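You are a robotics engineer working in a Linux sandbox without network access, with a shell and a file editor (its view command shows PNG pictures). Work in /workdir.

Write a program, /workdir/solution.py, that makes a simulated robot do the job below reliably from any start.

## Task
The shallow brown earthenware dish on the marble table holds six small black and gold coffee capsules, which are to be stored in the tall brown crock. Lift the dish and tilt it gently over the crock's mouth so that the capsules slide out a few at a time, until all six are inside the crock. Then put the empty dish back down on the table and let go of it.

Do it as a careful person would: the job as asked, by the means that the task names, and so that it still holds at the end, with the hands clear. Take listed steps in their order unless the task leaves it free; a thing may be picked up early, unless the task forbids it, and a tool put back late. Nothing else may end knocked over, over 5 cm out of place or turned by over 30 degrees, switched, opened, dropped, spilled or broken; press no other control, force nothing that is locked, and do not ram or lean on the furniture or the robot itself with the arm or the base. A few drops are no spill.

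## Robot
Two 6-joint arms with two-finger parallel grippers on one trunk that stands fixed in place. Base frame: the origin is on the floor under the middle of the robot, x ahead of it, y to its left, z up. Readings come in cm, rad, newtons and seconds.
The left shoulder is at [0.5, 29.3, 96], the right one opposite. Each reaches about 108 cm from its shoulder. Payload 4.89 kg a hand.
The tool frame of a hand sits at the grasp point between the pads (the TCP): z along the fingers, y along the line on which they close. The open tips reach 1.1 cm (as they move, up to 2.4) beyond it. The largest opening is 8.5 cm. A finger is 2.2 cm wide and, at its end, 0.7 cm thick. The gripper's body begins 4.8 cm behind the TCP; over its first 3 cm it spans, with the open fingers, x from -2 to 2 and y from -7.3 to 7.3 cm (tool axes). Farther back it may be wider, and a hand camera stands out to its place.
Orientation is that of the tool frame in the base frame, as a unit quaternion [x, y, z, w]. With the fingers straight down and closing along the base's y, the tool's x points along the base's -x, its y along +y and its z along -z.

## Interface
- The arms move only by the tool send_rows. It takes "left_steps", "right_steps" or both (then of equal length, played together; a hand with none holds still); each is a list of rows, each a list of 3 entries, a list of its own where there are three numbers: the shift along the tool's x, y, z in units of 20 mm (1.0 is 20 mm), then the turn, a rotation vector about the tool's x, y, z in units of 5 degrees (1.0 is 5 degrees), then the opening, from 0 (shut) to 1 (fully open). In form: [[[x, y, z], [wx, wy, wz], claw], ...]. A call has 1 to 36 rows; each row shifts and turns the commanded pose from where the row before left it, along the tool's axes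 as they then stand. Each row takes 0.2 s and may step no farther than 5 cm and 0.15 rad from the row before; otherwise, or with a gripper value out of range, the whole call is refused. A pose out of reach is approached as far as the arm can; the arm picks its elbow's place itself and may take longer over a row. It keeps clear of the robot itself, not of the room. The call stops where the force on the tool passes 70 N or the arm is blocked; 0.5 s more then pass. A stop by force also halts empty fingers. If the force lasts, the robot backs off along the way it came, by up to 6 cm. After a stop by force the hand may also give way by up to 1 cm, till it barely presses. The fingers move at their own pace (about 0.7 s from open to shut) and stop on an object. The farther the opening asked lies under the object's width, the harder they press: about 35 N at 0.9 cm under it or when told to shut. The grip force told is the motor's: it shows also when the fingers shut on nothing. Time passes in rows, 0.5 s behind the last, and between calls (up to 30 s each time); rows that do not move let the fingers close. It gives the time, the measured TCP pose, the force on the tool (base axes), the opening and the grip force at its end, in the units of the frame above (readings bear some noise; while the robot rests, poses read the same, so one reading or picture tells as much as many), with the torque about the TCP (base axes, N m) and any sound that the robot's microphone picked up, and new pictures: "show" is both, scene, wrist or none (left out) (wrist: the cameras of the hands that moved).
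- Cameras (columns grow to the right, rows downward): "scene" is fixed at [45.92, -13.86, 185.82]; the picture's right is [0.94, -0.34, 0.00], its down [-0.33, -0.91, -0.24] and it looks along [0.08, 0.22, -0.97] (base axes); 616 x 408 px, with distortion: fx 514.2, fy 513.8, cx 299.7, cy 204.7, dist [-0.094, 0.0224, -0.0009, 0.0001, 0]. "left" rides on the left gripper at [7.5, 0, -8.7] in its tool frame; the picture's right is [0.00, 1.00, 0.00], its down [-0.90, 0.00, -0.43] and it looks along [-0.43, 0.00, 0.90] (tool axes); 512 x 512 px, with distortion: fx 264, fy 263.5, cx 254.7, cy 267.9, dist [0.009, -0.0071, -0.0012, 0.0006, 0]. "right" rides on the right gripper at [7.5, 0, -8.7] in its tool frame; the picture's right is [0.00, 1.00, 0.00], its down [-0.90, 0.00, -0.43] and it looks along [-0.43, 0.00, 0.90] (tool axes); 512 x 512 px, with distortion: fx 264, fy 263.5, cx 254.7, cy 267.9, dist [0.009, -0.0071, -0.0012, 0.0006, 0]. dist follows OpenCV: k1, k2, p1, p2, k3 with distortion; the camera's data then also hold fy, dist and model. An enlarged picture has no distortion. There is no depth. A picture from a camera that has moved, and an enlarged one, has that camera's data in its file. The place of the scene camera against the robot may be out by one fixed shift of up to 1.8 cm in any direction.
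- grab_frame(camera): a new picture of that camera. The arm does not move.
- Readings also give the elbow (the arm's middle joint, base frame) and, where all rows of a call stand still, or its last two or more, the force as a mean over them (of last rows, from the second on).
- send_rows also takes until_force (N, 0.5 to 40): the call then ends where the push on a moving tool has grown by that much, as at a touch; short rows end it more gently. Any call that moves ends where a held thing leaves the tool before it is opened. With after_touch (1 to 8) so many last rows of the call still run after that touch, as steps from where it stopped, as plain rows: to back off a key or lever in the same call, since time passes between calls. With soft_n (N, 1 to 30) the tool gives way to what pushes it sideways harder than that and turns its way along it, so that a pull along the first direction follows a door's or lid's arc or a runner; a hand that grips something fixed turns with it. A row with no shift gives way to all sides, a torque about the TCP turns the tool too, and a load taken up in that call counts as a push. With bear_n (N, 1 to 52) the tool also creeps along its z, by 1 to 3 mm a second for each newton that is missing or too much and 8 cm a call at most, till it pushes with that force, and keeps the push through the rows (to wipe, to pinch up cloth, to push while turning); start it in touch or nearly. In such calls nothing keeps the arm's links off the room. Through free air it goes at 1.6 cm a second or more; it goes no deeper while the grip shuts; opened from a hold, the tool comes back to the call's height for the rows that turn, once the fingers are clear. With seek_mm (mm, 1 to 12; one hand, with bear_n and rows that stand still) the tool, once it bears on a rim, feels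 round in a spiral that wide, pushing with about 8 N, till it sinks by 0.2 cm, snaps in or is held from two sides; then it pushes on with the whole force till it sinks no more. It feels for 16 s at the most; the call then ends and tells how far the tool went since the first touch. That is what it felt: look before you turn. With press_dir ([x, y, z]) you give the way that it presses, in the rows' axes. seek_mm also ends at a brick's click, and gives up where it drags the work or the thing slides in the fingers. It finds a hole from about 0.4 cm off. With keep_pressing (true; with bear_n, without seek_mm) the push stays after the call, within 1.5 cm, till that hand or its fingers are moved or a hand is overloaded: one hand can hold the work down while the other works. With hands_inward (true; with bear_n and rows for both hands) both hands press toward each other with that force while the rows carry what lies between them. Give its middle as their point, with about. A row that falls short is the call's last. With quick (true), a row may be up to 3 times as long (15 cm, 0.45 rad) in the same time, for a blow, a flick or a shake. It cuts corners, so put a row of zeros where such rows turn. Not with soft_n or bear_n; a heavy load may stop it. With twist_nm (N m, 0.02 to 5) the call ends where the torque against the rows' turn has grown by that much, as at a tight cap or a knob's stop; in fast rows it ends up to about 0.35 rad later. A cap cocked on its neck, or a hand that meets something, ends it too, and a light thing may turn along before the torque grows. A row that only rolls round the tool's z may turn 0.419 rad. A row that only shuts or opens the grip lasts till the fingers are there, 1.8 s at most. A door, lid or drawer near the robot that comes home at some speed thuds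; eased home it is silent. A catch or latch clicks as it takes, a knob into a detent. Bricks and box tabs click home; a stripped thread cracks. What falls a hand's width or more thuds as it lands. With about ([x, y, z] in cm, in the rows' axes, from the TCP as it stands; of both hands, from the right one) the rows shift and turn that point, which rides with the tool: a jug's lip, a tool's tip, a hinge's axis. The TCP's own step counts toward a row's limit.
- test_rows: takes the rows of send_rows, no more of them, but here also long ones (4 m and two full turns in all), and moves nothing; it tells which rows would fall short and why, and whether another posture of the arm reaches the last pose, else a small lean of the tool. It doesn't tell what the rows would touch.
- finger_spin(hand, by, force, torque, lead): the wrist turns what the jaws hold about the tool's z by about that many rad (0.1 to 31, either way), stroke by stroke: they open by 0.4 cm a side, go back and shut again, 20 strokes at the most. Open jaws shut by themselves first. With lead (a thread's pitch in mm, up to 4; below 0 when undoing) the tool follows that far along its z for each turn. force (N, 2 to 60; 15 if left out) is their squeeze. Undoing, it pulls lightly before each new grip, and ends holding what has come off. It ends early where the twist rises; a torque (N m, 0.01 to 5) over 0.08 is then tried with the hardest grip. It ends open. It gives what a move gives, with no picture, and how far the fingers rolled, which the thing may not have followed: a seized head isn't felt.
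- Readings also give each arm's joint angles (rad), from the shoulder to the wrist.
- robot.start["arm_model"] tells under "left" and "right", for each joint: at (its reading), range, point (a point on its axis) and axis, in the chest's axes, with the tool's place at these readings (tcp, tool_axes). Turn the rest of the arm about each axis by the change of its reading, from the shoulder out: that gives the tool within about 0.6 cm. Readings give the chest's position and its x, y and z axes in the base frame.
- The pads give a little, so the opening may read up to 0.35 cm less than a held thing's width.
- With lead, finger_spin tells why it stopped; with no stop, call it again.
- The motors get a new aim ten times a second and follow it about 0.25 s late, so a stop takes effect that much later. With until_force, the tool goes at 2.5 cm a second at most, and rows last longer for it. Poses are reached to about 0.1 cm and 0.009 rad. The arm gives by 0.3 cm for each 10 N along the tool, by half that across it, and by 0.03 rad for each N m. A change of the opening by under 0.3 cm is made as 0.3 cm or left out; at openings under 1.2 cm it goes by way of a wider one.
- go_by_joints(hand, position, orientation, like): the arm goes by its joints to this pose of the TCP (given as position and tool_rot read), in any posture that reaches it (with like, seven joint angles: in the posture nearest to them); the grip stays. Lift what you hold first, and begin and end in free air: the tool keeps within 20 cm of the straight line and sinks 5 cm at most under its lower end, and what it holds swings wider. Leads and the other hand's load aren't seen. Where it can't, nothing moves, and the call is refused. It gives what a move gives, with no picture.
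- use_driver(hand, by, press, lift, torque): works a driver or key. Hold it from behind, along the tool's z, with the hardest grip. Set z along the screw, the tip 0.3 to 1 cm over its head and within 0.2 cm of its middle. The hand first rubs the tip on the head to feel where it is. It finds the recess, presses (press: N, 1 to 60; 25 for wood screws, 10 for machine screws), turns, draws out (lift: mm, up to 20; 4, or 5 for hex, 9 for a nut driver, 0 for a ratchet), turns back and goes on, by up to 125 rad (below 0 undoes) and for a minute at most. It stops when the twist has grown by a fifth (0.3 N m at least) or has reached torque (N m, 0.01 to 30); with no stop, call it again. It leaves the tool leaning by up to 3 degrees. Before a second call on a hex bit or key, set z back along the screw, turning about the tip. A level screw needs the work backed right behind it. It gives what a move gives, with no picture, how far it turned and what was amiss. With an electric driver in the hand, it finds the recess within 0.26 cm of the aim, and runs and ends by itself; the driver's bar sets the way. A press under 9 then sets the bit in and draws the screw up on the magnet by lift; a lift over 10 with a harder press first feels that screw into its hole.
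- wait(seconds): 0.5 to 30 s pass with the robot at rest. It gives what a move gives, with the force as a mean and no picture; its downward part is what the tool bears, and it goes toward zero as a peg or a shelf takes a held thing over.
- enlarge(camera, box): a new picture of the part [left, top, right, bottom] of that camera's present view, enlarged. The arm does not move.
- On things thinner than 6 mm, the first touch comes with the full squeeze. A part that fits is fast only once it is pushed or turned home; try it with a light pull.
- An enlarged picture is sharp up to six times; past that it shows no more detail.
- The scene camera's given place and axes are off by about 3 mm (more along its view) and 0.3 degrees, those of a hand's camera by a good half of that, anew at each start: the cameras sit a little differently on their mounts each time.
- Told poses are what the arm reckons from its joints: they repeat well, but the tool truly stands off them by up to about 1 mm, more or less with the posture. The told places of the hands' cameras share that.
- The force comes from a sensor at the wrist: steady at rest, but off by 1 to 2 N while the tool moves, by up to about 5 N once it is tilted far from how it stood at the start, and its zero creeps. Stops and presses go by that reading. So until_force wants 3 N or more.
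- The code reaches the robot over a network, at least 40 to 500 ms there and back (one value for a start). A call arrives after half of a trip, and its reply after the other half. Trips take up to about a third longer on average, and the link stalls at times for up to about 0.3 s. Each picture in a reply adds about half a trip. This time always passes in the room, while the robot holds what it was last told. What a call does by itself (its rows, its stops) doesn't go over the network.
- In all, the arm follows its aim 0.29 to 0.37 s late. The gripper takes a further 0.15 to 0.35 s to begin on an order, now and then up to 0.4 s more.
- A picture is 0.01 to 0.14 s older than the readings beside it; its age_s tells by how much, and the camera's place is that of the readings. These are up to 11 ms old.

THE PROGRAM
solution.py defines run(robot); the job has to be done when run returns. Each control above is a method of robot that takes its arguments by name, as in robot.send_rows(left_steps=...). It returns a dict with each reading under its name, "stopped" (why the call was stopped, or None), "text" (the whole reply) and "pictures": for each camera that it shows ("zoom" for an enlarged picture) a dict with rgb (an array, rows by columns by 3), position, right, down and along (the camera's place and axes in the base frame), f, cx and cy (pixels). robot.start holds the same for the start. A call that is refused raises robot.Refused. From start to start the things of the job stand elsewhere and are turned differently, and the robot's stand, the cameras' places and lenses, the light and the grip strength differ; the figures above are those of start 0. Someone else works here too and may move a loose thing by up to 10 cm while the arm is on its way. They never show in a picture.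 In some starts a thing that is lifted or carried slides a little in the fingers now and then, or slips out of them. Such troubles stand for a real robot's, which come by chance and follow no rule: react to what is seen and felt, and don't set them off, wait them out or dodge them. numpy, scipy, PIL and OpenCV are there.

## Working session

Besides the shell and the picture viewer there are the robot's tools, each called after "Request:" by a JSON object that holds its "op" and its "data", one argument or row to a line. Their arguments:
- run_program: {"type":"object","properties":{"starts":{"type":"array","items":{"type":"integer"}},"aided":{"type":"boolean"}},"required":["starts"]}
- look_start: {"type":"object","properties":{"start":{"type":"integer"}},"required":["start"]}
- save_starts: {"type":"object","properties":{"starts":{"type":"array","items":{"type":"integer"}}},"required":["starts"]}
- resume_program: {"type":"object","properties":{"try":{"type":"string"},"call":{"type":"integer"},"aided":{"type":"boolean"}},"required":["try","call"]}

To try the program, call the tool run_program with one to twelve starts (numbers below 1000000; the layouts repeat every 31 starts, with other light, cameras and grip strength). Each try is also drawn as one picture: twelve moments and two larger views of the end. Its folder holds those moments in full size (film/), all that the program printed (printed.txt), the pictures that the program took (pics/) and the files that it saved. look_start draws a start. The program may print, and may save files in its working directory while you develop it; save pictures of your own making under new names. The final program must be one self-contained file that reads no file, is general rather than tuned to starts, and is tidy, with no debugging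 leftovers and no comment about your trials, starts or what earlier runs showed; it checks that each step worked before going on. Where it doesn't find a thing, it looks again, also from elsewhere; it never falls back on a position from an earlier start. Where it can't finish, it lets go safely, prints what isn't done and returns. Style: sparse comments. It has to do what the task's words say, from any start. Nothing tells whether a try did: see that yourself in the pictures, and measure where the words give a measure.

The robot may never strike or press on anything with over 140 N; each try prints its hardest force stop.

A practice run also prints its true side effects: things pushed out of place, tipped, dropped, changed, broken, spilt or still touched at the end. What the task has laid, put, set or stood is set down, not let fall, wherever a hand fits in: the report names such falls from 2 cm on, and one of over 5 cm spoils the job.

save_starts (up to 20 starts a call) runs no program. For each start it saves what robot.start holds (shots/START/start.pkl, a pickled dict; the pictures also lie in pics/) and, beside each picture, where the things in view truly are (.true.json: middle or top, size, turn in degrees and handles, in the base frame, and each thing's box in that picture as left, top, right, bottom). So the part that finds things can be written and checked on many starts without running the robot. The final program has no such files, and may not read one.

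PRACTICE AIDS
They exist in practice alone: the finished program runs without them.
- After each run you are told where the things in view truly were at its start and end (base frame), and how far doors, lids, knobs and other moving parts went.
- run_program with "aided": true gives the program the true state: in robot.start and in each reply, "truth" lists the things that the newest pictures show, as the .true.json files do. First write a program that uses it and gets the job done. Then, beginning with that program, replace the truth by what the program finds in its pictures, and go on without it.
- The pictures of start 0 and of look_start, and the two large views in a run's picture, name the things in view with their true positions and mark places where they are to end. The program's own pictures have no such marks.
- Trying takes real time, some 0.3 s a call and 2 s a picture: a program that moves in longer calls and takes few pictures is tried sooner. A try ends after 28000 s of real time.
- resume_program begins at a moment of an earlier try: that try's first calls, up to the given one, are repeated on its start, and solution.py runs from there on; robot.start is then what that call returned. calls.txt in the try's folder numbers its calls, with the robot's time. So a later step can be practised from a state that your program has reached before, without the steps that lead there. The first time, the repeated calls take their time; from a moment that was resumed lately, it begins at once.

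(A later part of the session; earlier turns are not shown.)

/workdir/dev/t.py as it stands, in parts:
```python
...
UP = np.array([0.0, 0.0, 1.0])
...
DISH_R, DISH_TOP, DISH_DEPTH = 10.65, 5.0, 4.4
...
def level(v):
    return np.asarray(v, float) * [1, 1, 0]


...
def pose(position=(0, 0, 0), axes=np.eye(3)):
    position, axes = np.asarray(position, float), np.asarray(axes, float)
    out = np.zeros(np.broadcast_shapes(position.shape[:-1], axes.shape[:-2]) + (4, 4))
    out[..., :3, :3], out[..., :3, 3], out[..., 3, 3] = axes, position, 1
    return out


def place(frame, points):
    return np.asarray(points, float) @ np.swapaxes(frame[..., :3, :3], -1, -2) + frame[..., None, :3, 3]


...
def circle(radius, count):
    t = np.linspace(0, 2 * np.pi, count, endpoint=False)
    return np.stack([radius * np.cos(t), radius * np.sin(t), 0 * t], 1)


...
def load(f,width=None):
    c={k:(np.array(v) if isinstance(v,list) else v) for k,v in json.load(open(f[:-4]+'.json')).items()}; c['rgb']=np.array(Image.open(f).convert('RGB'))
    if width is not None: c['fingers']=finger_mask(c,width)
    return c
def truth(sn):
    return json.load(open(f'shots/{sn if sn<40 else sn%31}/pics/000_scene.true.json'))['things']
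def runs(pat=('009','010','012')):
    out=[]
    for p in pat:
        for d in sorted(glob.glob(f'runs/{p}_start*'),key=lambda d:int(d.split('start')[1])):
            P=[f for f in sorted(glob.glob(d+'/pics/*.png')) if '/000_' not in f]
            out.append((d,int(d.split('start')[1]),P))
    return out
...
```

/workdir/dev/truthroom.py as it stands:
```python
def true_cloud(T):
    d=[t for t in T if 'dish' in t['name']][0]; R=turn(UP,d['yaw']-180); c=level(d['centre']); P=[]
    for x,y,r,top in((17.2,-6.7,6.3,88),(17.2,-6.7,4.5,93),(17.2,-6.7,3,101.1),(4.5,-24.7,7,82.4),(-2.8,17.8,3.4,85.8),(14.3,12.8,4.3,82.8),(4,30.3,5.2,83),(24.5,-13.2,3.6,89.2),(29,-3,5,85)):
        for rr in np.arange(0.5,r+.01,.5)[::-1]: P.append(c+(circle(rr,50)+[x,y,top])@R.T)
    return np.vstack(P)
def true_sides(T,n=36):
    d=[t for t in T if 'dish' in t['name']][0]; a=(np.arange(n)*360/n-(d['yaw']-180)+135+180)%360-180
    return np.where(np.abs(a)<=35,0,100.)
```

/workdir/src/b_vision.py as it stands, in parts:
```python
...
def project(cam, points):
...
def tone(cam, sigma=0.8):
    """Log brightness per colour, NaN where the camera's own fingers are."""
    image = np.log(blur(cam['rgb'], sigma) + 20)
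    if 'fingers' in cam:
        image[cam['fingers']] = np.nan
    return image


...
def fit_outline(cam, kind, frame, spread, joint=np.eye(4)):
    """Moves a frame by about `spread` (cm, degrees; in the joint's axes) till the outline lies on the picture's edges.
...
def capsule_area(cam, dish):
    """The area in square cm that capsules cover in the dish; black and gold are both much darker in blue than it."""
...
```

```bash
cd /workdir && cat src/b_vision.py
```

```text
# ---------------------------------------------------------------- vision

def project(cam, points):
    d = np.asarray(points, float) - cam['position']
    depth = d @ cam['along']
    depth = np.where(depth > 1, depth, np.nan)
    x, y = d @ cam['right'] / depth, d @ cam['down'] / depth
    k1, k2, p1, p2, k3 = cam['dist'] if cam.get('dist') is not None else (0,) * 5
    r2 = x * x + y * y
    k = np.where(r2 < 2.5, 1 + r2 * (k1 + r2 * (k2 + r2 * k3)), np.nan)
    u = x * k + 2 * p1 * x * y + p2 * (r2 + 2 * x * x)
    v = y * k + p1 * (r2 + 2 * y * y) + 2 * p2 * x * y
    return np.nan_to_num(np.stack([cam['cx'] + cam['f'] * u, cam['cy'] + cam.get('fy', cam['f']) * v], -1), nan=-1e4)


def sample(image, uv):
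    uv = uv.astype(np.float32)
    return cv2.remap(image, uv[..., 0], uv[..., 1], cv2.INTER_LINEAR,
                     borderMode=cv2.BORDER_CONSTANT, borderValue=(np.nan,) * 4)


def blur(image, sigma):
    return cv2.GaussianBlur(image.astype(np.float32), (0, 0), sigma)


def tone(cam, sigma=0.8):
    """Log brightness per colour, NaN where the camera's own fingers are."""
    image = np.log(blur(cam['rgb'], sigma) + 20)
    if 'fingers' in cam:
        image[cam['fingers']] = np.nan
    return image


def finger_mask(cam, width):
    d, top = 11 * width, 281 + 0.24 * width ** 2
    half = np.array([(d - 6, 428), (d - 6, top), (d + 24, top), (d + 50, top + 45), (d + 110, top + 55),
                     (260, top + 140 - 4 * width), (260, 520)])
    outline = np.vstack([half, half[::-1] * [-1, 1]]) + [cam['cx'], 0]
    return cv2.fillPoly(np.zeros(cam['rgb'].shape[:2], np.uint8), [outline.astype(np.int32)], 1) > 0


def find_round(cam, kind, around, span):
    """The best place for the dish's rim or the crock's mouth within `span` of `around`, and its score."""
    cell, radius = 0.35, DISH_R if kind == 'dish' else MOUTH_R
    s = np.arange(-span - radius - 2, span + radius + 2, cell)
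    grid = around + np.stack([*np.meshgrid(s, s), np.zeros((len(s), len(s)))], -1)
    top = sample(tone(cam), project(cam, grid))
    slope = np.gradient(top, axis=1) + 1j * np.gradient(top, axis=0)
    edges = np.nan_to_num((slope * slope).mean(-1))
    edges /= np.abs(edges) + 0.06 ** 2
    k = np.arange(-int(radius / cell) - 6, int(radius / cell) + 7) * cell
    offset = k[None] + 1j * k[:, None]
    r = np.abs(offset) + 1e-6

    def band(at, width):
        weights = np.exp(-((r - at) / width) ** 2)
        return weights / weights.sum()

    def total(image, kernel):
        return cv2.filter2D(np.nan_to_num(image).astype(np.float32), -1, kernel.astype(np.float32),
                            borderType=cv2.BORDER_CONSTANT)

    def mean(image, kernel):
        return total(image, kernel) / np.maximum(total(np.isfinite(grey), kernel), 0.3)

    grey = top.mean(-1)
    brown = np.clip(np.minimum(top[..., 0] - top[..., 2], 2 * (top[..., 0] - top[..., 1])) / 0.2, 0, 1)
    if kind == 'dish':
        # The inner ring is taken off so that the rings of a woven mat do not count.
        ring = band(radius, 0.35) - 0.5 * band(radius - 1.7, 0.6)
        spots = mean(grey, band(0, 4)) - grey > 0.5
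        looks = mean(brown, band(8.5, 1.2)) ** 2 * (0.6 + 0.4 * np.clip(mean(spots, band(3, 4)) / 0.04, 0, 1))
    else:
        ring = band(radius, 0.35)
        darker = np.clip((mean(grey, band(7.8, 0.5)) - mean(grey, band(5.8, 0.6))) / 0.6, 0, 1)
        looks = darker * np.clip(mean(brown, band(8, 0.6)) * 1.4 - 0.2, 0, 1)
    ring = ring * (offset / r) ** 2
    score = (total(edges.real, ring.real) + total(edges.imag, ring.imag)) * looks
    score[np.linalg.norm(grid - around, axis=-1) > span] = 0
    best = np.unravel_index(score.argmax(), score.shape)
    return grid[best], float(score[best])


def outline(kind, eye):
    """Rings along which the dish or the crock's mouth shows edges when seen from `eye`, with a weight per point."""
    out = circle(1, 96)
    if kind == 'crock':
        return MOUTH_R * out[None], np.full((1, 96), 1 / 96)
    bend = BEND_R * out - BEND_DEPTH * UP
    wall_seen = np.clip((unit(eye - bend) * unit(out - 0.31 * UP)).sum(1) / 0.2, 0, 1)
    weights = np.stack([np.ones(96), wall_seen])
    return np.stack([DISH_R * out, bend]), weights / weights.sum()


def fit_outline(cam, kind, frame, spread, joint=np.eye(4)):
    """Moves a frame by about `spread` (cm, degrees; in the joint's axes) till the outline lies on the picture's edges.

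    Gives the new frame, its support from the edges, and the support that the old one had.
    """
    rng = np.random.default_rng(0)
    spread, rest = np.asarray(spread, float), np.linalg.inv(joint) @ frame

    def moved(x):
        return joint @ pose(x[..., :3], Rotation.from_rotvec(x[..., 3:], degrees=True).as_matrix()) @ rest

    def support(x):
        uv = project(cam, place(moved(x), rings.reshape(-1, 3))).reshape(len(x), *rings.shape[:2], 2)
        t = unit(np.roll(uv, -1, 2) - np.roll(uv, 1, 2) + 1e-9)[:, weights > 0]
        uv = uv[:, weights > 0]
        dx, dy = sample(gx, uv), sample(gy, uv)
        across, along = dx * t[..., 1:] - dy * t[..., :1], dx * t[..., :1] + dy * t[..., 1:]
        if kind == 'crock':
            across = np.maximum(-across, 0)
        edge = np.maximum(np.linalg.norm(across, axis=-1) - np.linalg.norm(along, axis=-1), 0)
        return np.nan_to_num(edge / (edge + 0.05), nan=0.2) @ weights[weights > 0]

    x, cloud = np.zeros(6), rng.normal(size=(1500, 6)) * spread
    for sigma in (2.5, 1.5, 0.9):
        gx, gy = np.gradient(tone(cam, sigma) * sigma, axis=(1, 0))
        for _ in range(4):
            rings, weights = outline(kind, place(np.linalg.inv(moved(x)), [cam['position']])[0])
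            score = support(cloud) - 0.004 * ((cloud / (spread + 1e-9)) ** 2).sum(1)
            elite = cloud[np.argsort(-score)[:30]]
            x = elite[:8].mean(0)
            step = (elite[rng.integers(30, size=300)] - elite[rng.integers(30, size=300)]) * 0.5
            cloud = elite[rng.integers(30, size=300)] + step + rng.normal(size=(300, 6)) * spread * 0.02 * sigma
            cloud[:30] = elite
    return (moved(x), *support(np.stack([x, 0 * x])))


def capsule_area(cam, dish):
    """The area in square cm that capsules cover in the dish; black and gold are both much darker in blue than it."""
    cell = 0.2
    s = np.arange(-DISH_R, DISH_R, cell)
    grid = np.stack([*np.meshgrid(s, s), np.zeros((len(s), len(s)))], -1)
    blue = sample(tone(cam), project(cam, place(dish, grid)))[..., 2]
    inside = (np.linalg.norm(grid, axis=-1) < DISH_R - 1.3) & np.isfinite(blue)
    if not inside.any():
        return 0.0
    blue = np.minimum(np.where(inside, blue, np.inf), np.percentile(blue[inside], PERC))

    def disc(width):
        return cv2.getStructuringElement(cv2.MORPH_ELLIPSE, (int(width / cell) | 1,) * 2)
    dents = cv2.morphologyEx(blue.astype(np.float32), cv2.MORPH_BLACKHAT, disc(WIDE)) > DENT
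    return cv2.morphologyEx(dents.astype(np.uint8), cv2.MORPH_OPEN, disc(1.0)).sum() * cell ** 2


def standing_things(views):
    """Points of whatever stands above the table, matched between three views by sweeping level planes."""
    def detail(cam):
        image = tone(dict(rgb=cam['rgb']), 0.7)
        image -= blur(image, 4)
        image[cam['fingers']] = np.nan
        return image

    def energy(image):
        return blur(np.einsum('ijk,ijk->ij', image, image), 2.5)

    first, images = views[0], [detail(cam) for cam in views]
    base = images[0][:380]
    pixels = np.stack(np.meshgrid(np.arange(base.shape[1]), np.arange(base.shape[0])), -1).astype(np.float32)
    lens = np.array([[first['f'], 0, first['cx']], [0, first['fy'], first['cy']], [0, 0, 1]])
    xy = cv2.undistortPoints(pixels.reshape(-1, 1, 2), lens, np.array(first['dist'], float)).reshape(pixels.shape)
    rays = xy[..., :1] * first['right'] + xy[..., 1:] * first['down'] + first['along']
    rays /= np.maximum(-rays[..., 2:], 0.2)
    above = first['position'][2] - TABLE_Z
    drops = 1 / np.linspace(1 / (above + 80), 1 / (above - 31), 90)
    texture, costs = energy(base) + 0.002, []
    for drop in drops:
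        points = first['position'] + rays * drop
        others = [sample(image, project(cam, points)) for cam, image in zip(views[1:], images[1:])]
        misfits = [(energy(base - other) + 0.002) / (texture + energy(other)) for other in others]
        costs.append(np.nan_to_num(np.maximum(*misfits), nan=1))
    costs = np.array(costs)
    best, drop = costs.min(0), drops[costs.argmin(0)]
    sure = (drop < above - 2.5) & (best < 0.5) & (costs[drops > above - 1.5].min(0) > best + 0.35)

    # Chance matches make only small patches.
    sights = (rays * drop[..., None])[sure][::3]
    areas = 3 * (sights @ first['along'] / first['f']) ** 2
    cloud = cKDTree(sights * [1, 1, 1.6])
    patches = np.array([areas[near].sum() for near in cloud.query_ball_point(cloud.data, 4.0)])
    return first['position'] + sights[patches > 5.5]
PERC,WIDE,DENT=60,9,0.4
```

```bash
cd /workdir && cat src/c_arm.py src/d_plan.py
```

```text
# ---------------------------------------------------------------- arms

class Arm:
    # Spheres round the nearly shut gripper and its camera: x, y, z in the tool frame, and radius.
    HAND = np.array([(0, 0, -1.5, 2.0), (0, 3.6, -6, 2.2), (0, -3.6, -6, 2.2), (0, 0, -7.5, 3.5), (0, 0, -11, 4.2),
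                     (7.8, 0, -9.5, 2.4), (0, 0, -15, 4.3), (0, 0, -20, 4.3), (0, 0, -25, 5.0)])

    def __init__(self, robot, name):
        self.robot, self.name, self.claw = robot, name, 1.0
        model = robot.start['arm_model'][name]
        chest = pose(robot.start['chest position'], np.transpose(robot.start['chest axes']))
        self.used = [i for i, axis in enumerate(model['axis']) if np.linalg.norm(axis) > 0.5]
        self.zero, self.limits = np.array(model['at'])[self.used], np.array(model['range'])[self.used]
        self.points = place(chest, np.array(model['point'])[self.used])
        self.axes = unit(np.array(model['axis'])[self.used]) @ chest[:3, :3].T
        self.tool_zero = chest @ pose(model['tcp'], np.transpose(model['tool_axes']))
        self.base = self.points[0]
        self.read(robot.start)

    def read(self, reply):
        def get(key):
            return np.array(reply[f'{self.name}_{key}'], float)
        self.tool = pose(get('position'), Rotation.from_quat(get('tool_rot')).as_matrix())
        self.squeeze = float(get('gripper_force'))
        self.joints, self.force, self.width = get('joint angles')[self.used], get('wrist_force'), float(get('grip_width'))

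    def forward(self, joints):
        frame, points, axes = pose(np.zeros((len(joints), 3))), [], []
        for j in range(6):
            points.append(place(frame, self.points[j:j + 1])[:, 0])
            axes.append(frame[:, :3, :3] @ self.axes[j])
            spin = turn(self.axes[j], np.degrees(joints[:, j] - self.zero[j]))
            frame = frame @ pose(self.points[j] - spin @ self.points[j], spin)
        return frame @ self.tool_zero, np.stack(points, 1), np.stack(axes, 1)

    def inverse(self, joints, goal):
        """Joint angles for a batch of poses, the miss in cm, and the distance from a singular posture."""
        for last in (False, False, False, False, True):
            tool, points, axes = self.forward(joints)
            miss = np.hstack([(goal - tool)[:, :3, 3] / 30,
                              Rotation.from_matrix(goal[:, :3, :3] @ tool[:, :3, :3].transpose(0, 2, 1)).as_rotvec()])
            jac = np.concatenate([np.cross(axes, tool[:, None, :3, 3] - points) / 30, axes], 2)
            square = jac @ jac.transpose(0, 2, 1) + 1e-4 * np.eye(6)
            if last:
                return joints, 30 * np.linalg.norm(miss, axis=1), np.sqrt(np.linalg.eigvalsh(square)[:, 0])
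            step = np.linalg.solve(square, jac @ miss[..., None])[..., 0]
            joints = joints + step / np.maximum(1, np.abs(step).max(1, keepdims=True) / 0.5)

    def spheres(self, joints):
        """Spheres (x, y, z, radius) round the hand, the wrist and the two long links."""
        tool, p, axes = self.forward(joints)
        centre = place(tool, [(0, 0, -24.2)])[:, 0]
        elbow = p[:, 2] + axes[:, 2] * ((p[:, 3] - p[:, 2]) * axes[:, 2]).sum(1, keepdims=True)

        def rod(a, b, shares, radius):
            return np.stack([np.column_stack([a + (b - a) * s, np.full(len(a), radius)]) for s in shares], 1)
        hand = np.concatenate([place(tool, self.HAND[:, :3]), np.tile(self.HAND[:, 3:], (len(joints), 1, 1))], 2)
        wrist = np.concatenate([rod(p[:, 3], p[:, 4], (-0.15, 0.5, 1), 4.6), rod(p[:, 4], centre, (-0.2, 0.5), 4.6)], 1)
        links = np.concatenate([rod(elbow, p[:, 3], np.linspace(0, 0.85, 7), 4.5),
                                rod(p[:, 1], p[:, 2], np.linspace(0, 1, 7), 5.8)], 1)
        return hand, wrist, links

    def rows(self, poses):
        steps = [np.linalg.inv(a) @ b for a, b in zip([self.tool] + list(poses), poses)]
        return [[(s[:3, 3] / 2).tolist(), (Rotation.from_matrix(s[:3, :3]).as_rotvec(degrees=True) / 5).tolist(),
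                 self.claw] for s in steps]

    def follow(self, way, step=3.0, swing=0.1, **options):
        """Moves through the poses in rows of at most `step` cm and `swing` rad; tells whether it got to the end."""
        poses = []
        for a, b in zip([self.tool] + list(way), way):
            shift, spin = apart(a, b)
            count = max(1, int(np.ceil(max(shift / step, spin / swing) - 0.15)))
            poses += [between(a, b, k / count) for k in range(1, count + 1)]
        calls = -(-len(poses) // 36)
        for part in np.array_split(np.array(poses), calls):
            reply = self.robot.send_rows(**{f'{self.name}_steps': self.rows(part)}, **options)
            self.read(reply)
            shift, spin = apart(self.tool, part[-1])
            if reply['stopped'] or shift > 0.7 or spin > 0.05:
                return False
        return True

    def set_claw(self, claw):
        self.claw = claw
        self.read(self.robot.send_rows(**{f'{self.name}_steps': [[[0, 0, 0], [0, 0, 0], claw]] * 6}))

    def rest(self, seconds=0.5):
        self.read(self.robot.wait(seconds=seconds))

    def picture(self):
        cam = dict(self.robot.grab_frame(camera=self.name)['pictures'][self.name])
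        cam['fingers'] = finger_mask(cam, self.width)
        return cam


# ---------------------------------------------------------------- planning

class Room:
    """Distances to the things on the table, each seen point standing for a post down to the table."""
    ORIGIN, SHAPE = np.array([0, -100, TABLE_Z]), (150, 200, 56)

    def __init__(self, points):
        tops = np.zeros(self.SHAPE[:2])
        cells = np.round(points - self.ORIGIN).astype(int)
        cells = cells[((cells[:, :2] >= 0) & (cells[:, :2] < self.SHAPE[:2])).all(1)]
        np.maximum.at(tops, (cells[:, 0], cells[:, 1]), cells[:, 2])
        solid = (np.arange(self.SHAPE[2]) <= tops[..., None]) & (tops[..., None] > 0)
        self.field = ndimage.distance_transform_edt(~solid) if solid.any() else np.full(self.SHAPE, 99.0)

    def gap(self, spheres):
        at = np.moveaxis(spheres[..., :3] - self.ORIGIN, -1, 0)
        return (ndimage.map_coordinates(self.field, at, order=1, mode='nearest') - spheres[..., 3]).min(-1)


def gap_to_crock(spheres, mouth):
    d = spheres[..., :3] - mouth
    radius = np.interp(d[..., 2], [-6, 0], [CROCK_R, MOUTH_OUTER_R + 0.5])
    out = np.maximum(np.hypot(d[..., 0], d[..., 1]) - radius, 0)
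    return (np.hypot(out, np.maximum(d[..., 2], 0)) - spheres[..., 3]).min(-1)


def gap_between(a, b):
    return (np.linalg.norm(a[:, :, None, :3] - b[:, None, :, :3], axis=-1)
            - a[:, :, None, 3] - b[:, None, :, 3]).min((1, 2))


def short_of(value, wanted, least):
    """No cost above `wanted`, a cost of 1 at `least`, and a prohibitive one below that."""
    return np.clip((wanted - value) / (wanted - least), 0, None) ** 2 + 100 * (value < least)


def judge(arm, joints, way, room, mouth, holds=None):
    """Follows a batch of tool paths with the arm's model; gives the last joint angles and each path's cost."""
    worst = np.zeros((7, len(joints)))
    alive = np.arange(len(joints))
    joints = joints.copy()
    for tools in way:
        q, miss, ease = arm.inverse(joints[alive], tools[alive])
        hand, wrist, links = arm.spheres(q)
        limbs = np.concatenate([wrist, links], 1)
        near, load = np.concatenate([hand, wrist], 1), hand[:, :6]
        if holds is not None:
            rim = place(tools[alive] @ np.linalg.inv(holds[alive]), circle(DISH_R - 2, 8) - 2 * UP)
            load = np.concatenate([load, np.concatenate([rim, np.full(rim.shape[:2] + (1,), 2.5)], 2)], 1)
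        margin = np.minimum(q - arm.limits[:, 0], arm.limits[:, 1] - q).min(1)
        lowest = (limbs[..., 2] - limbs[..., 3] + 99 * (limbs[..., 0] < 35)).min(1) - TABLE_Z
        costs = [100 * (miss > 0.5) + 3 * short_of(ease, 0.25, 0.05) + 2 * short_of(margin, 0.35, 0.08),
                 6 * short_of(np.minimum(room.gap(hand), gap_to_crock(hand, mouth)), 4.5, 0.5),
                 6 * short_of(np.minimum(room.gap(limbs), gap_to_crock(limbs, mouth)), 10, 2),
                 3 * short_of(lowest, 30, 4),
                 3 * short_of(np.minimum(gap_between(load, links), gap_between(wrist[:, 2:], links[:, 7:])), 7, 1.5),
                 3 * short_of((near[..., 0] - near[..., 3]).min(1), 24, 12),
                 6 * short_of(room.gap(load[:, 6:]), 4, -3) if holds is not None else 0 * miss]
        worst[:, alive] = np.maximum(worst[:, alive], costs)
        joints[alive] = q
        alive = alive[worst[:, alive].max(0) < 100]
        if not len(alive):
            break
    return joints, worst.sum(0)


def carry_height(mouth):
    return mouth[2] + LIP_HEIGHTS[0]


def raised(dish, mouth):
    """The dish lifted to carrying height, drawn a little towards the hand and the crock, where there is room."""
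    drift = unit(level(dish[..., :3, 0]) + unit(level(mouth - dish[..., :3, 3])))
    return pose(level(dish[..., :3, 3] + 2 * drift) + UP * carry_height(mouth), dish[..., :3, :3])


def backed(tool, distance, rise=0.0):
    return pose(rise * UP) @ tool @ pose([0, 0, -distance])


def judge_pours(arm, joints, start, holds, room, mouth):
    """The best way to pour for each of a batch of holds: its cost, heading and lip."""
    lips, swings = np.array(list(itertools.product(LIPS, range(-135, 136, 15)))).T
    which = np.repeat(np.arange(len(joints)), len(lips))
    lips, swings, start, holds = np.tile(lips, len(joints)), np.tile(swings, len(joints)), start[which], holds[which]
    headings = np.degrees(np.arctan2(start[:, 1, 0], start[:, 0, 0])) + swings + lips
    way = [between(start, pouring(mouth, headings, lips, 0), s) for s in (0.25, 0.5, 0.75)]
    way += [pouring(mouth, headings, lips, tilt) for tilt in np.linspace(0, FULL_TILT + 7, 7)]
    cost = judge(arm, joints[which], [dish @ holds for dish in way], room, mouth, holds)[1]
    cost = (cost + 0.3 * (swings / 90) ** 2 + LIP_WEIGHT * ((lips - 180) / 90) ** 2).reshape(len(joints), -1)
    best = np.arange(len(joints)) * cost.shape[1] + cost.argmin(1)
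    return cost.min(1), headings[best], lips[best]


def plan_grip(arms, centre, mouth, room, sides_cost):
    """The arm, the dish's frame and the grip with which the whole job goes best."""
    options = np.array(list(itertools.product(range(len(sides_cost)), (-1, 1), SLANTS)))
    options = options[sides_cost[options[:, 0]] < 100]
    dishes = pose(centre, turn(UP, options[:, 0] * 360 / len(sides_cost)))
    holds = np.array([grip_frame(side, slant) for _, side, slant in options])
    grips, found = dishes @ holds, []
    for arm in arms:
        joints, hover = np.tile(arm.joints, (len(options), 1)), backed(grips, 8, 18)
        joints, cost = judge(arm, joints, [between(arm.tool, hover, s) for s in (0.2, 0.4, 0.6, 0.8)], room, mouth)
        cost = 100 * (cost >= 100) + sides_cost[options[:, 0]] + 0.5 * (options[:, 2] / 20) ** 2
        way = [hover, backed(grips, 8), grips, pose(10 * UP) @ grips, raised(dishes, mouth) @ holds]
        joints, more = judge(arm, joints, way, room, mouth)
        cost = cost + more
        few = np.array([i for i in np.argsort(cost)[:20] if cost[i] < 100], int)
        if len(few):
            pours = judge_pours(arm, joints[few], raised(dishes[few], mouth), holds[few], room, mouth)
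            found += [(cost[i] + c, arm, dishes[i], holds[i], (options[i], cost[i], c, h, lip)) for i, c, h, lip in zip(few, *pours)]
    return sorted((f for f in found if f[0] < 100), key=lambda f: f[0])


LIPS = range(90, 271, 30)
SLANTS = (-20, 0, 20)
LIP_WEIGHT = 1.5
```

```bash
cd /workdir && cat src/e_job.py; cat dev/mk.sh dev/go.sh dev/hooks.py dev/data.py dev/e3.py dev/t8.py dev/t15.py
```

```text
# ---------------------------------------------------------------- the job

class Job:
    def __init__(self, robot):
        self.robot = robot
        self.arms = [Arm(robot, 'left'), Arm(robot, 'right')]
        self.arm = self.hold = None

    def move(self, way, **options):
        if not self.arm.follow(way, **options):
            raise Trouble('the arm was stopped on its way')

    def park(self, arm):
        out = np.sign(arm.base[1])
        arm.follow([pose([32, out * 58, 128], turn([0, 1, 0], 180))], step=4)

    def survey(self):
        middle = 0.6 * self.centre + 0.4 * self.mouth
        self.arm = min(self.arms, key=lambda a: np.linalg.norm(a.base - middle))
        self.park(self.other())
        ahead = unit(unit(level(middle - self.arm.base)) + [1, 0, 0])
        aside = np.cross(UP, ahead) * np.sign(self.arm.base[1])
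        eye = level(middle - 20 * ahead) + 130 * UP
        eye -= ahead * max(0, np.linalg.norm(level(eye - self.arm.base)) - 64)
        views = []
        for offset in (-4 * ahead + 7 * aside, -4 * ahead - 7 * aside, 6 * ahead):
            self.move([camera_pose(eye + offset, level(middle) + 80 * UP)], step=4)
            views.append(self.arm.picture())
        self.views = views
        self.centre = self.locate(views[-1], 'dish', self.centre, 14)
        self.mouth = self.locate(views[-1], 'crock', self.mouth, 14)
        note(self, 'survey')

    def locate(self, cam, kind, around, span):
        rough, score = find_round(cam, kind, around, span)
        frame, support = fit_rim([cam], pose(rough), DISH_R if kind == 'dish' else MOUTH_R,
                                 [0.4, 0.4, 0, 0, 0, 0], inward=kind == 'crock')
        log('locate', kind, np.round(frame[:3, 3], 2), round(score, 2), round(support, 2))
        return frame[:3, 3]

    def other(self):
        return self.arms[self.arms[0] is self.arm]

    def dish(self):
        return self.arm.tool @ np.linalg.inv(self.hold)

    def track(self):
        cam = self.arm.picture()
        frame, support = fit_rim([cam], self.dish(), DISH_R, [0.2, 0, 0.25, 3, 3, 4], GRIP_POINT)
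        self.hold = np.linalg.inv(frame) @ self.arm.tool
        note(self, 'track %.2f' % support, cam)
        return cam

    def take(self):
        self.room = Room(true_cloud(self.robot.start['truth']))
        plans = plan_grip(self.arms, self.centre, self.mouth, self.room, true_sides(self.robot.start['truth']))
        _, arm, self.home, self.hold, info = plans[0]
        log('plan', arm.name, info)
        if arm is not self.arm:
            self.park(self.arm)
            self.arm = arm
        arm.claw = GRIP_OPENING
        self.move([backed(self.home @ self.hold, 8, 18), backed(self.home @ self.hold, 8)])
        self.home[:3, 3] = self.centre = self.locate(arm.picture(), 'dish', self.centre, 12)
        grip = self.home @ self.hold
        note(self, 'pre')
        inward = pose(-0.45 * self.home[:3, 0])
        self.move([inward @ backed(grip, 5)], step=1.5)
        self.move([inward @ backed(grip, 2.8), grip], step=0.5, until_force=8)
        self.unloaded = arm.force
        arm.set_claw(0.0)
        note(self, 'shut')
        self.move([backed(grip, 0, 3)], step=0.5)
        self.track()

    def pour(self):
        arm = self.arm
        start = raised(self.home, self.mouth)
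        self.move([start @ self.hold], step=1.2, swing=0.03)
        self.track()
        cost, heading, lip = (v[0] for v in judge_pours(arm, arm.joints[None], start[None], self.hold[None], self.room, self.mouth))
        self.heading = heading
        log('pour', cost, heading, lip)
        self.move([between(start, pouring(self.mouth, heading, lip, 0), s) @ self.hold for s in np.linspace(0.1, 1, 10)], step=1.5, swing=0.06)
        self.track()
        tilt = 0
        for goal in (20, 35, 45, 55, 62, 69, 76, 83, 90, 97, FULL_TILT):
            way = [pouring(self.mouth, heading, lip, t) @ self.hold for t in np.arange(tilt + 1, goal + 1)]
            self.move(way, until_force=4)
            tilt = goal
            log('tilt', tilt)
            self.track()
        self.move([pouring(self.mouth, heading, lip, t) @ self.hold for t in np.linspace(tilt, 0, 36)])
        self.track()
        self.move([between(pouring(self.mouth, heading, lip, 0), start, s) @ self.hold for s in np.linspace(0.1, 1, 10)], step=2, swing=0.08)

    def put_back(self):
        arm = self.arm
        self.track()
        self.move([backed(self.home @ self.hold, 0, 2)], step=1.5, swing=0.03)
        self.track()
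        arm.follow([backed(self.home @ self.hold, 0, -0.8)], step=0.25, until_force=4)
        note(self, 'down')
        arm.set_claw(GRIP_OPENING)
        self.move([backed(arm.tool, 7)], step=0.8)
        self.move([backed(arm.tool, 0, 22)])
        note(self, 'end')

    def do(self):
        scene = self.robot.start['pictures']['scene']
        self.centre = find_round(scene, 'dish', np.array([70, 0, TABLE_Z + DISH_TOP]), 60)[0]
        self.mouth = find_round(scene, 'crock', np.array([70, 0, TABLE_Z + CROCK_TOP]), 60)[0]
        self.survey()
        self.take()
        self.pour()
        self.put_back()


def run(robot):
    job = Job(robot)
    try:
        job.do()
    except Trouble as trouble:
        print('Not done:', trouble)
cd /workdir; cat src/a_head.py src/b_vision.py src/c_arm.py src/d_plan.py src/e_job.py dev/truthroom.py dev/hooks.py $@ > solution.py
cd /workdir; cat src/a_head.py src/b_vision.py src/c_arm.py src/d_plan.py dev/truthroom.py dev/data.py $@ > dev/t.py; python3 dev/t.py

import pickle
np.set_printoptions(precision=2,suppress=True,linewidth=220,legacy='1.25')
LAST={}; REC=[]
def log(*a):
    with open('log.txt','a') as f: print(*a,file=f)
def note(job,tag,cam=None):
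    r=LAST['r']; T=r.get('truth',[]); s='%5.1f %s'%(LAST.get('t',0),tag); g=lambda n:[t for t in T if n in t['name']]
    a=job.arm
    s+=' g%.0f w%.2f F%s'%(a.squeeze,a.width,a.force)
    if g('dish'):
        d=g('dish')[0]
        if job.hold is not None and ('track' in tag or 'down' in tag):
            D=job.dish(); c=D[:3,3]-2.15*D[:3,2]; sh=np.linalg.inv(job.hold)
            s+=' err%s tilt %.0f/%d'%(c-d['centre'],np.degrees(np.arccos(min(1,D[2,2]))),d['tilt'])
            s+=' inhand%s'%place(np.linalg.inv(a.tool),[d['centre']])[0].round(1)
        else: s+=' dish%s t%d err%s'%(d['centre'],d['tilt'],(job.centre-d['centre'])[:2])
    if g('crock'):
        C=np.array(g('crock')[0]['centre']); s+=' crockerr%s'%(job.mouth-C)[:2].round(1)
        if hasattr(job,'heading'):
            R=turn(UP,job.heading); P=[((np.array(t['centre'])-C-[0,0,10.1])@R,t['tilt']) for t in g('capsule')]
            inside=[p for p,t in P if np.hypot(*p[:2])<8.5 and p[2]<-5]
            s+='\n        in %d '%len(inside)+' '.join('(%.1f %.1f %.1f t%d)'%(*p,t) for p,t in P if not(np.hypot(*p[:2])<8.5 and p[2]<-5))
    log(s)
    if cam is not None: REC.append((tag,cam,a.tool.copy(),None if job.hold is None else job.hold.copy(),T,a.width))
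class Spy:
    def __init__(s,robot): s._r=robot; s.start=robot.start; s.Refused=robot.Refused; LAST['r']=robot.start
    def __getattr__(s,n):
        f=getattr(s._r,n)
        def call(**k):
            r=f(**k); LAST['t']=r.get('time',LAST.get('t',0))
            if r.get('truth'): LAST['r']=r
            if r.get('stopped'): log('   STOPPED',r['stopped'])
            for l in r['text'].split('\n'):
                if l.startswith('heard'): log('   ',l)
            return r
        return call
_run=run
def run(robot):
    try: _run(Spy(robot))
    finally: pickle.dump(REC,open('rec.pkl','wb'))
import pickle,json,glob,time,os,re
from PIL import Image
np.set_printoptions(precision=2,suppress=True,linewidth=200,legacy='1.25')
def load(f,width=None):
    c={k:(np.array(v) if isinstance(v,list) else v) for k,v in json.load(open(f[:-4]+'.json')).items()}; c['rgb']=np.array(Image.open(f).convert('RGB'))
    if width is not None: c['fingers']=finger_mask(c,width)
    return c
def truth(sn):
    return json.load(open(f'shots/{sn if sn<40 else sn%31}/pics/000_scene.true.json'))['things']
def runs(pat=('009','010','012')):
    out=[]
    for p in pat:
        for d in sorted(glob.glob(f'runs/{p}_start*'),key=lambda d:int(d.split('start')[1])):
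            P=[f for f in sorted(glob.glob(d+'/pics/*.png')) if '/000_' not in f]
            out.append((d,int(d.split('start')[1]),P))
    return out
def draw(im,cam,pts,col,k=1):
    for u in project(cam,pts):
        cv2.circle(im,(int(round((u[0]+.5)*k)),int(round((u[1]+.5)*k))),1,col,-1)

def do(self):
    T=self.robot.start['truth']; self.centre=level(T[0]['centre'])+79*UP; self.mouth=level(T[1]['centre'])+94.3*UP
    middle=(self.centre+self.mouth)/2
    arm=self.arm=min(self.arms,key=lambda a:np.linalg.norm(a.base-middle)); self.park(self.other())
    ahead=unit(unit(level(self.centre-arm.base))+[1,0,0]); aside=np.cross(UP,ahead)*np.sign(arm.base[1])
    def over(target,back,height):
        eye=level(target-back*ahead)+height*UP
        return eye-ahead*max(0,np.linalg.norm(level(eye-arm.base))-68)
    eye=over(self.centre,24,133)
    for off in(-4*ahead+7*aside,-4*ahead-7*aside,6*ahead):
        log(arm.follow([camera_pose(eye+off,self.centre,14)],step=4)); arm.picture()
    log(arm.follow([camera_pose(over(self.mouth,4,128),self.mouth,14)],step=4)); arm.picture()
Job.do=do
import sys
from multiprocessing import Pool
cv2.setNumThreads(1)
PAR=dict(SEAT=0.35,NARROW=[0,0.03,0.0,2.5,2,1.5],GROW=[0,0.2,2.5,15,8,5],FIRST=[0,0.15,0.2,3,3,4],WIDE=[0,0.1,0.8,10,6,4],GAIN=0.01,DISH_R=10.65,BEND_R=10.0,BEND_DEPTH=2.5,PRIOR=0.004,RIM_FADE=0.0)
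def pinch(hold):
    rim=place(np.linalg.inv(hold),circle(DISH_R,720)); rim=rim[np.linalg.norm(rim,axis=1)<8]
    return rim[np.abs(rim[:,0]).argmin()]
def track(cam,tool,hold,w,w0,s0):
    inner=np.sign(np.linalg.inv(hold)[1,3]); p=pinch(hold)
    dy=inner*(w/2-SEAT)-p[1] if w0 is None else inner*(w-w0)/2
    hold=hold@pose([0,-dy,0]); joint=tool@pose(p+[0,dy,0]); old=tool@np.linalg.inv(hold)
    c=0 if w0 is None else np.clip(abs(w-w0)-0.06,0,0.4)
    frame,s,before=fit_outline(cam,'dish',old,FIRST if w0 is None else np.array(NARROW)+c*np.array(GROW),joint); wide=0
    if w0 is not None and (s<0.8*s0):
        f2,s2,_=fit_outline(cam,'dish',old,WIDE,joint)
        if s2>s+0.01: frame,s,wide=f2,s2,1
    if w0 is not None and s<before+GAIN: frame=old
    return np.linalg.inv(frame)@tool,s,wide
def one(a):
    (d,sn,P),par=a; globals().update(par)
    R=pickle.load(open(d+'/rec.pkl','rb'))
    if not R: return
    m=re.search(r'plan \w+ \(array\(\[(.*?)\]',open(d+'/log.txt').read()); _,side,slant=map(int,m[1].split(','))
    hold=grip_frame(side,slant); E=[]; w0=s=None
    for tag,cam,tool,old,T,w in R:
        hold,s,wide=track(cam,tool,hold,w,w0,s); w0=w; D=tool@np.linalg.inv(hold); t=[t for t in T if 'dish' in t['name']][0]
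        e=(D[:3,3]-2.15*D[:3,2]-t['centre'])@tool[:3,:3]*[1,-side,1]
        E.append((np.linalg.norm(e),np.degrees(np.arccos(min(1,D[2,2])))-t['tilt'],s,wide,*e))
    return sn,np.array(E)
def ev(show=False,**k):
    with Pool(2) as p: O=[o for o in p.map(one,[(r,{**PAR,**k}) for r in runs()]) if o]
    A=np.vstack([E for sn,E in O if sn not in(10,18)])
    print(k,'err %.2f p95 %.2f max %.2f'%(A[:,0].mean(),np.percentile(A[:,0],95),A[:,0].max()),'bias',A[:,4:].mean(0),'sd',A[:,4:].std(0),'tilt %.1f %.1f'%(A[:,1].mean(),A[:,1].std()),'sup %.3f'%A[:,2].mean(),'hard',[E[:,0].mean().round(2) for sn,E in O if sn in(10,18)],flush=True)
    if show:
        for sn,E in O:
            if E[:,0].max()>.6: print('  ',sn,E[:,0].round(1),E[:,2].min().round(2),E[:,3].sum())
D=[]
for d,sn,P in runs():
    R=pickle.load(open(d+'/rec.pkl','rb'))
    if sn in(10,18): continue
    for tag,cam,tool,hold,T,w in R:
        F=tool@np.linalg.inv(hold); q=[place(np.linalg.inv(F),[t['centre']])[0] for t in T if 'capsule' in t['name']]
        n=sum(np.hypot(*p[:2])<10.7 and -5<p[2]<1.5 for p in q); D.append((sn,n,np.degrees(np.arccos(min(1,F[2,2]))),cam,F))
    T=truth(sn); D.append((sn,7,0,load(P[2],8.5),pose(level(T[0]['centre'])+79*UP)))
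n=np.array([d[1] for d in D]); tl=np.array([d[2] for d in D])
for PERC,WIDE,DENT in((60,9,.3),(60,9,.4),(60,9,.5),(40,9,.3),(40,9,.4),(60,6,.4)):
    A=np.array([capsule_area(d[3],d[4]) for d in D])
    print(PERC,WIDE,DENT,'empty tilted',np.sort(A[(n==0)&(tl>45)])[-4:].round(1),'empty level',np.sort(A[(n==0)&(tl<45)])[-4:].round(1),'one',np.sort(A[n==1]).round(1),'two',np.sort(A[n==2]).round(1),'six',np.sort(A[n==6])[:3].round(1),'top',np.sort(A[n==7])[:3].round(1))
```

```bash
cd /workdir && cat > dev/t16.py <<'EOF'
D=[]
for d,sn,P in runs():
    R=pickle.load(open(d+'/rec.pkl','rb'))
    if sn in(10,18): continue
    for tag,cam,tool,hold,T,w in R:
        F=tool@np.linalg.inv(hold); q=[place(np.linalg.inv(F),[t['centre']])[0] for t in T if 'capsule' in t['name']]
        n=sum(np.hypot(*p[:2])<10.7 and -5<p[2]<1.5 for p in q); D.append((sn,n,np.degrees(np.arccos(min(1,F[2,2]))),cam,F))
A=np.array([capsule_area(d[3],d[4]) for d in D]); n=np.array([d[1] for d in D]); tl=np.array([d[2] for d in D])
print(len(D),np.bincount(n))
idx=[i for i in np.argsort(-A) if n[i]==0][:6]+[i for i in np.argsort(A) if n[i]==1][:3]+[i for i in np.argsort(A) if n[i]==6][:3]
ims=[]
for i in idx:
    im=D[i][3]['rgb'].copy(); cv2.putText(im,'s%d n%d t%d A%.0f'%(D[i][0],n[i],tl[i],A[i]),(5,500),0,1,(255,0,0),2); ims.append(cv2.resize(im,(400,400),interpolation=cv2.INTER_AREA))
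Image.fromarray(np.vstack([np.hstack(ims[k:k+4]) for k in (0,4,8)])).save('dev/a.png')
EOF
bash dev/go.sh dev/t16.py
```

```text
357 [141   4   4   5  12  24 167]
```

View /workdir/dev/a.png

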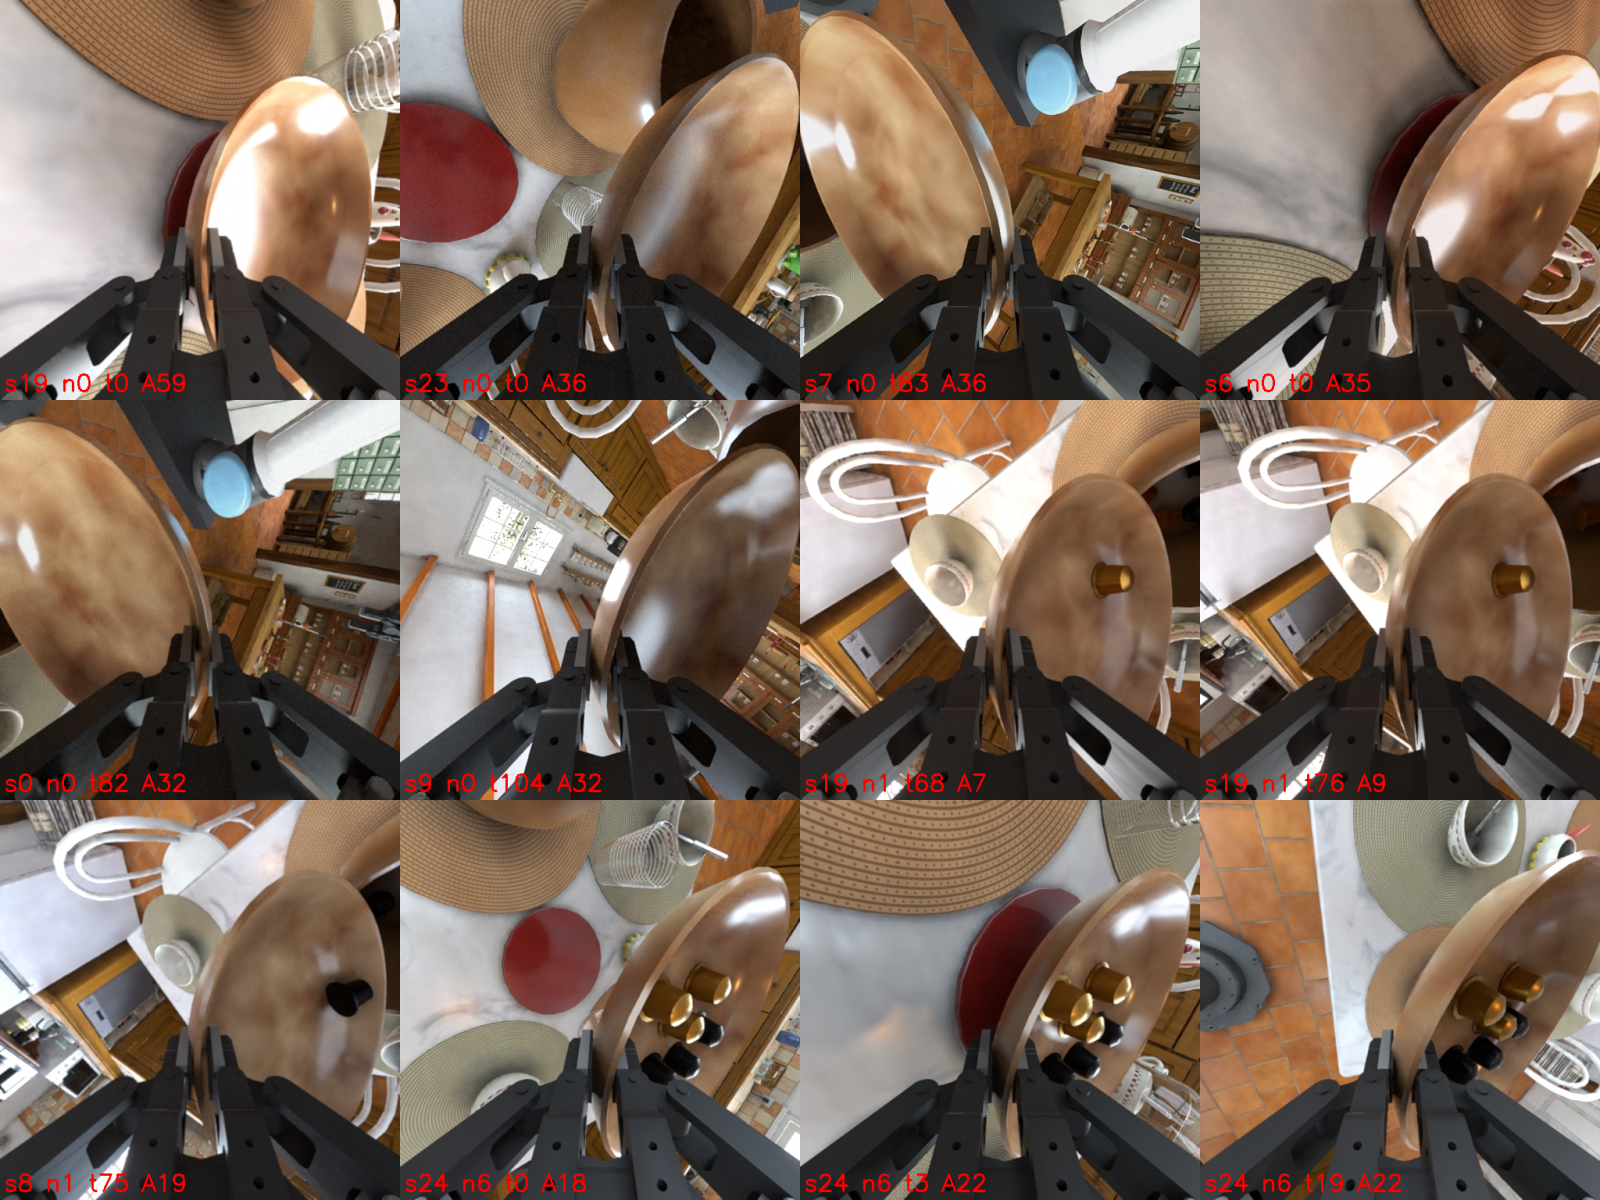

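```bash
cd /workdir && cat > dev/t16.py <<'EOF'
D=[]
for d,sn,P in runs():
    R=pickle.load(open(d+'/rec.pkl','rb'))
    if sn in(10,18): continue
    for tag,cam,tool,hold,T,w in R:
        F=tool@np.linalg.inv(hold); q=[place(np.linalg.inv(F),[t['centre']])[0] for t in T if 'capsule' in t['name']]
        n=sum(np.hypot(*p[:2])<10.7 and -5<p[2]<1.5 for p in q)
        F,_,_=fit_outline(cam,'dish',F,[0,0.1,0.3,3,3,3],tool) if n<2 else (F,0,0)
        D.append((sn,n,np.degrees(np.arccos(min(1,F[2,2]))),cam,F))
    T=truth(sn); D.append((sn,7,0,load(P[2],8.5),pose(level(T[0]['centre'])+79*UP)))
pickle.dump(D,open('/tmp/caps.pkl','wb'))
EOF
bash dev/go.sh dev/t16.py
cat > dev/t17.py <<'EOF'
D=pickle.load(open('/tmp/caps.pkl','rb'))
def feat(cam,dish,M=1.2,E=9,TH=0.06,P=50,show=False):
    blue=tone(cam,1.2)[...,2]
    rim=project(cam,place(dish,circle(DISH_R-M,48)))
    inside=cv2.fillPoly(np.zeros(blue.shape,np.uint8),[rim.astype(np.int32)],1)*np.isfinite(blue)
    inside=cv2.erode(inside.astype(np.uint8),np.ones((E,E)))>0
    if not inside.any(): return 0
    g=np.hypot(*np.gradient(np.minimum(blue,np.percentile(blue[inside],P))))
    m=inside&(g>TH)
    if show: return m,inside
    return m.sum()
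n=np.array([d[1] for d in D]); tl=np.array([d[2] for d in D])
for k in (dict(),dict(TH=.04),dict(TH=.08),dict(TH=.1),dict(P=35),dict(M=.8),dict(M=1.8),dict(E=15),dict(E=15,TH=.08)):
    A=np.array([feat(d[3],d[4],**k) for d in D])
    print(k,'empty tilted',np.sort(A[(n==0)&(tl>45)])[-4:],'empty level',np.sort(A[(n==0)&(tl<45)])[-4:],'one',np.sort(A[n==1]),'two',np.sort(A[n==2]),'six',np.sort(A[n==6])[:3],'top',np.sort(A[n==7])[:3])
A=np.array([feat(d[3],d[4]) for d in D])
idx=[i for i in np.argsort(-A) if n[i]==0][:6]+[i for i in np.argsort(A) if n[i]==1][:3]+[i for i in np.argsort(A) if n[i]==6][:1]+[i for i in np.argsort(A) if n[i]==7][:2]
ims=[]
for i in idx:
    im=D[i][3]['rgb'].copy(); m,ins=feat(D[i][3],D[i][4],show=True); im[m]=(0,255,0); im[cv2.morphologyEx(ins.astype(np.uint8),cv2.MORPH_GRADIENT,np.ones((2,2)))>0]=(0,0,255)
    cv2.putText(im,'s%d n%d t%d A%.0f'%(D[i][0],n[i],tl[i],A[i]),(5,500),0,1,(255,0,0),2); ims.append(cv2.resize(im,(320,320),interpolation=cv2.INTER_AREA))
Image.fromarray(np.vstack([np.hstack(ims[k:k+4]) for k in (0,4,8)])).save('dev/a.png')
EOF
bash dev/go.sh dev/t17.py
```

```text
{} empty tilted [1242 1254 1258 1449] empty level [228 262 268 349] one [1152 1223 1238 1265] two [1768 2459 2744 3185] six [2396 2417 2484] top [1306 1354 1433]
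{'TH': 0.04} empty tilted [2371 2406 2427 2588] empty level [508 605 616 759] one [1577 1698 1724 1845] two [2462 3469 3707 5081] six [3267 3359 3419] top [1571 1664 1764]
{'TH': 0.08} empty tilted [605 613 646 948] empty level [125 141 146 233] one [ 931 1010 1025 1028] two [1376 1882 2160 2344] six [1881 1924 1936] top [1147 1148 1183]
{'TH': 0.1} empty tilted [190 196 202 574] empty level [ 52  62  73 130] one [777 814 872 891] two [1117 1411 1757 1813] six [1373 1426 1444] top [ 954  966 1002]
{'P': 35} empty tilted [186 327 601 705] empty level [109 130 178 185] one [1110 1184 1203 1234] two [1535 2359 2594 2980] six [2211 2250 2298] top [1096 1117 1146]
{'M': 0.8} empty tilted [1596 1687 1719 1840] empty level [250 267 315 392] one [1149 1222 1236 1262] two [1998 2528 2752 3201] six [2450 2453 2507] top [1343 1399 1460]
{'M': 1.8} empty tilted [1010 1193 1198 1449] empty level [179 182 251 301] one [1152 1223 1239 1269] two [1490 2387 2735 3123] six [2186 2348 2377] top [1242 1281 1353]
{'E': 15} empty tilted [1114 1166 1177 1413] empty level [214 241 242 309] one [1154 1222 1236 1264] two [1605 2399 2733 3137] six [2212 2298 2307] top [1192 1253 1303]
{'E': 15, 'TH': 0.08} empty tilted [548 582 627 919] empty level [108 127 129 198] one [ 932 1009 1025 1027] two [1244 1831 2157 2303] six [1739 1744 1781] top [1059 1061 1107]
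```

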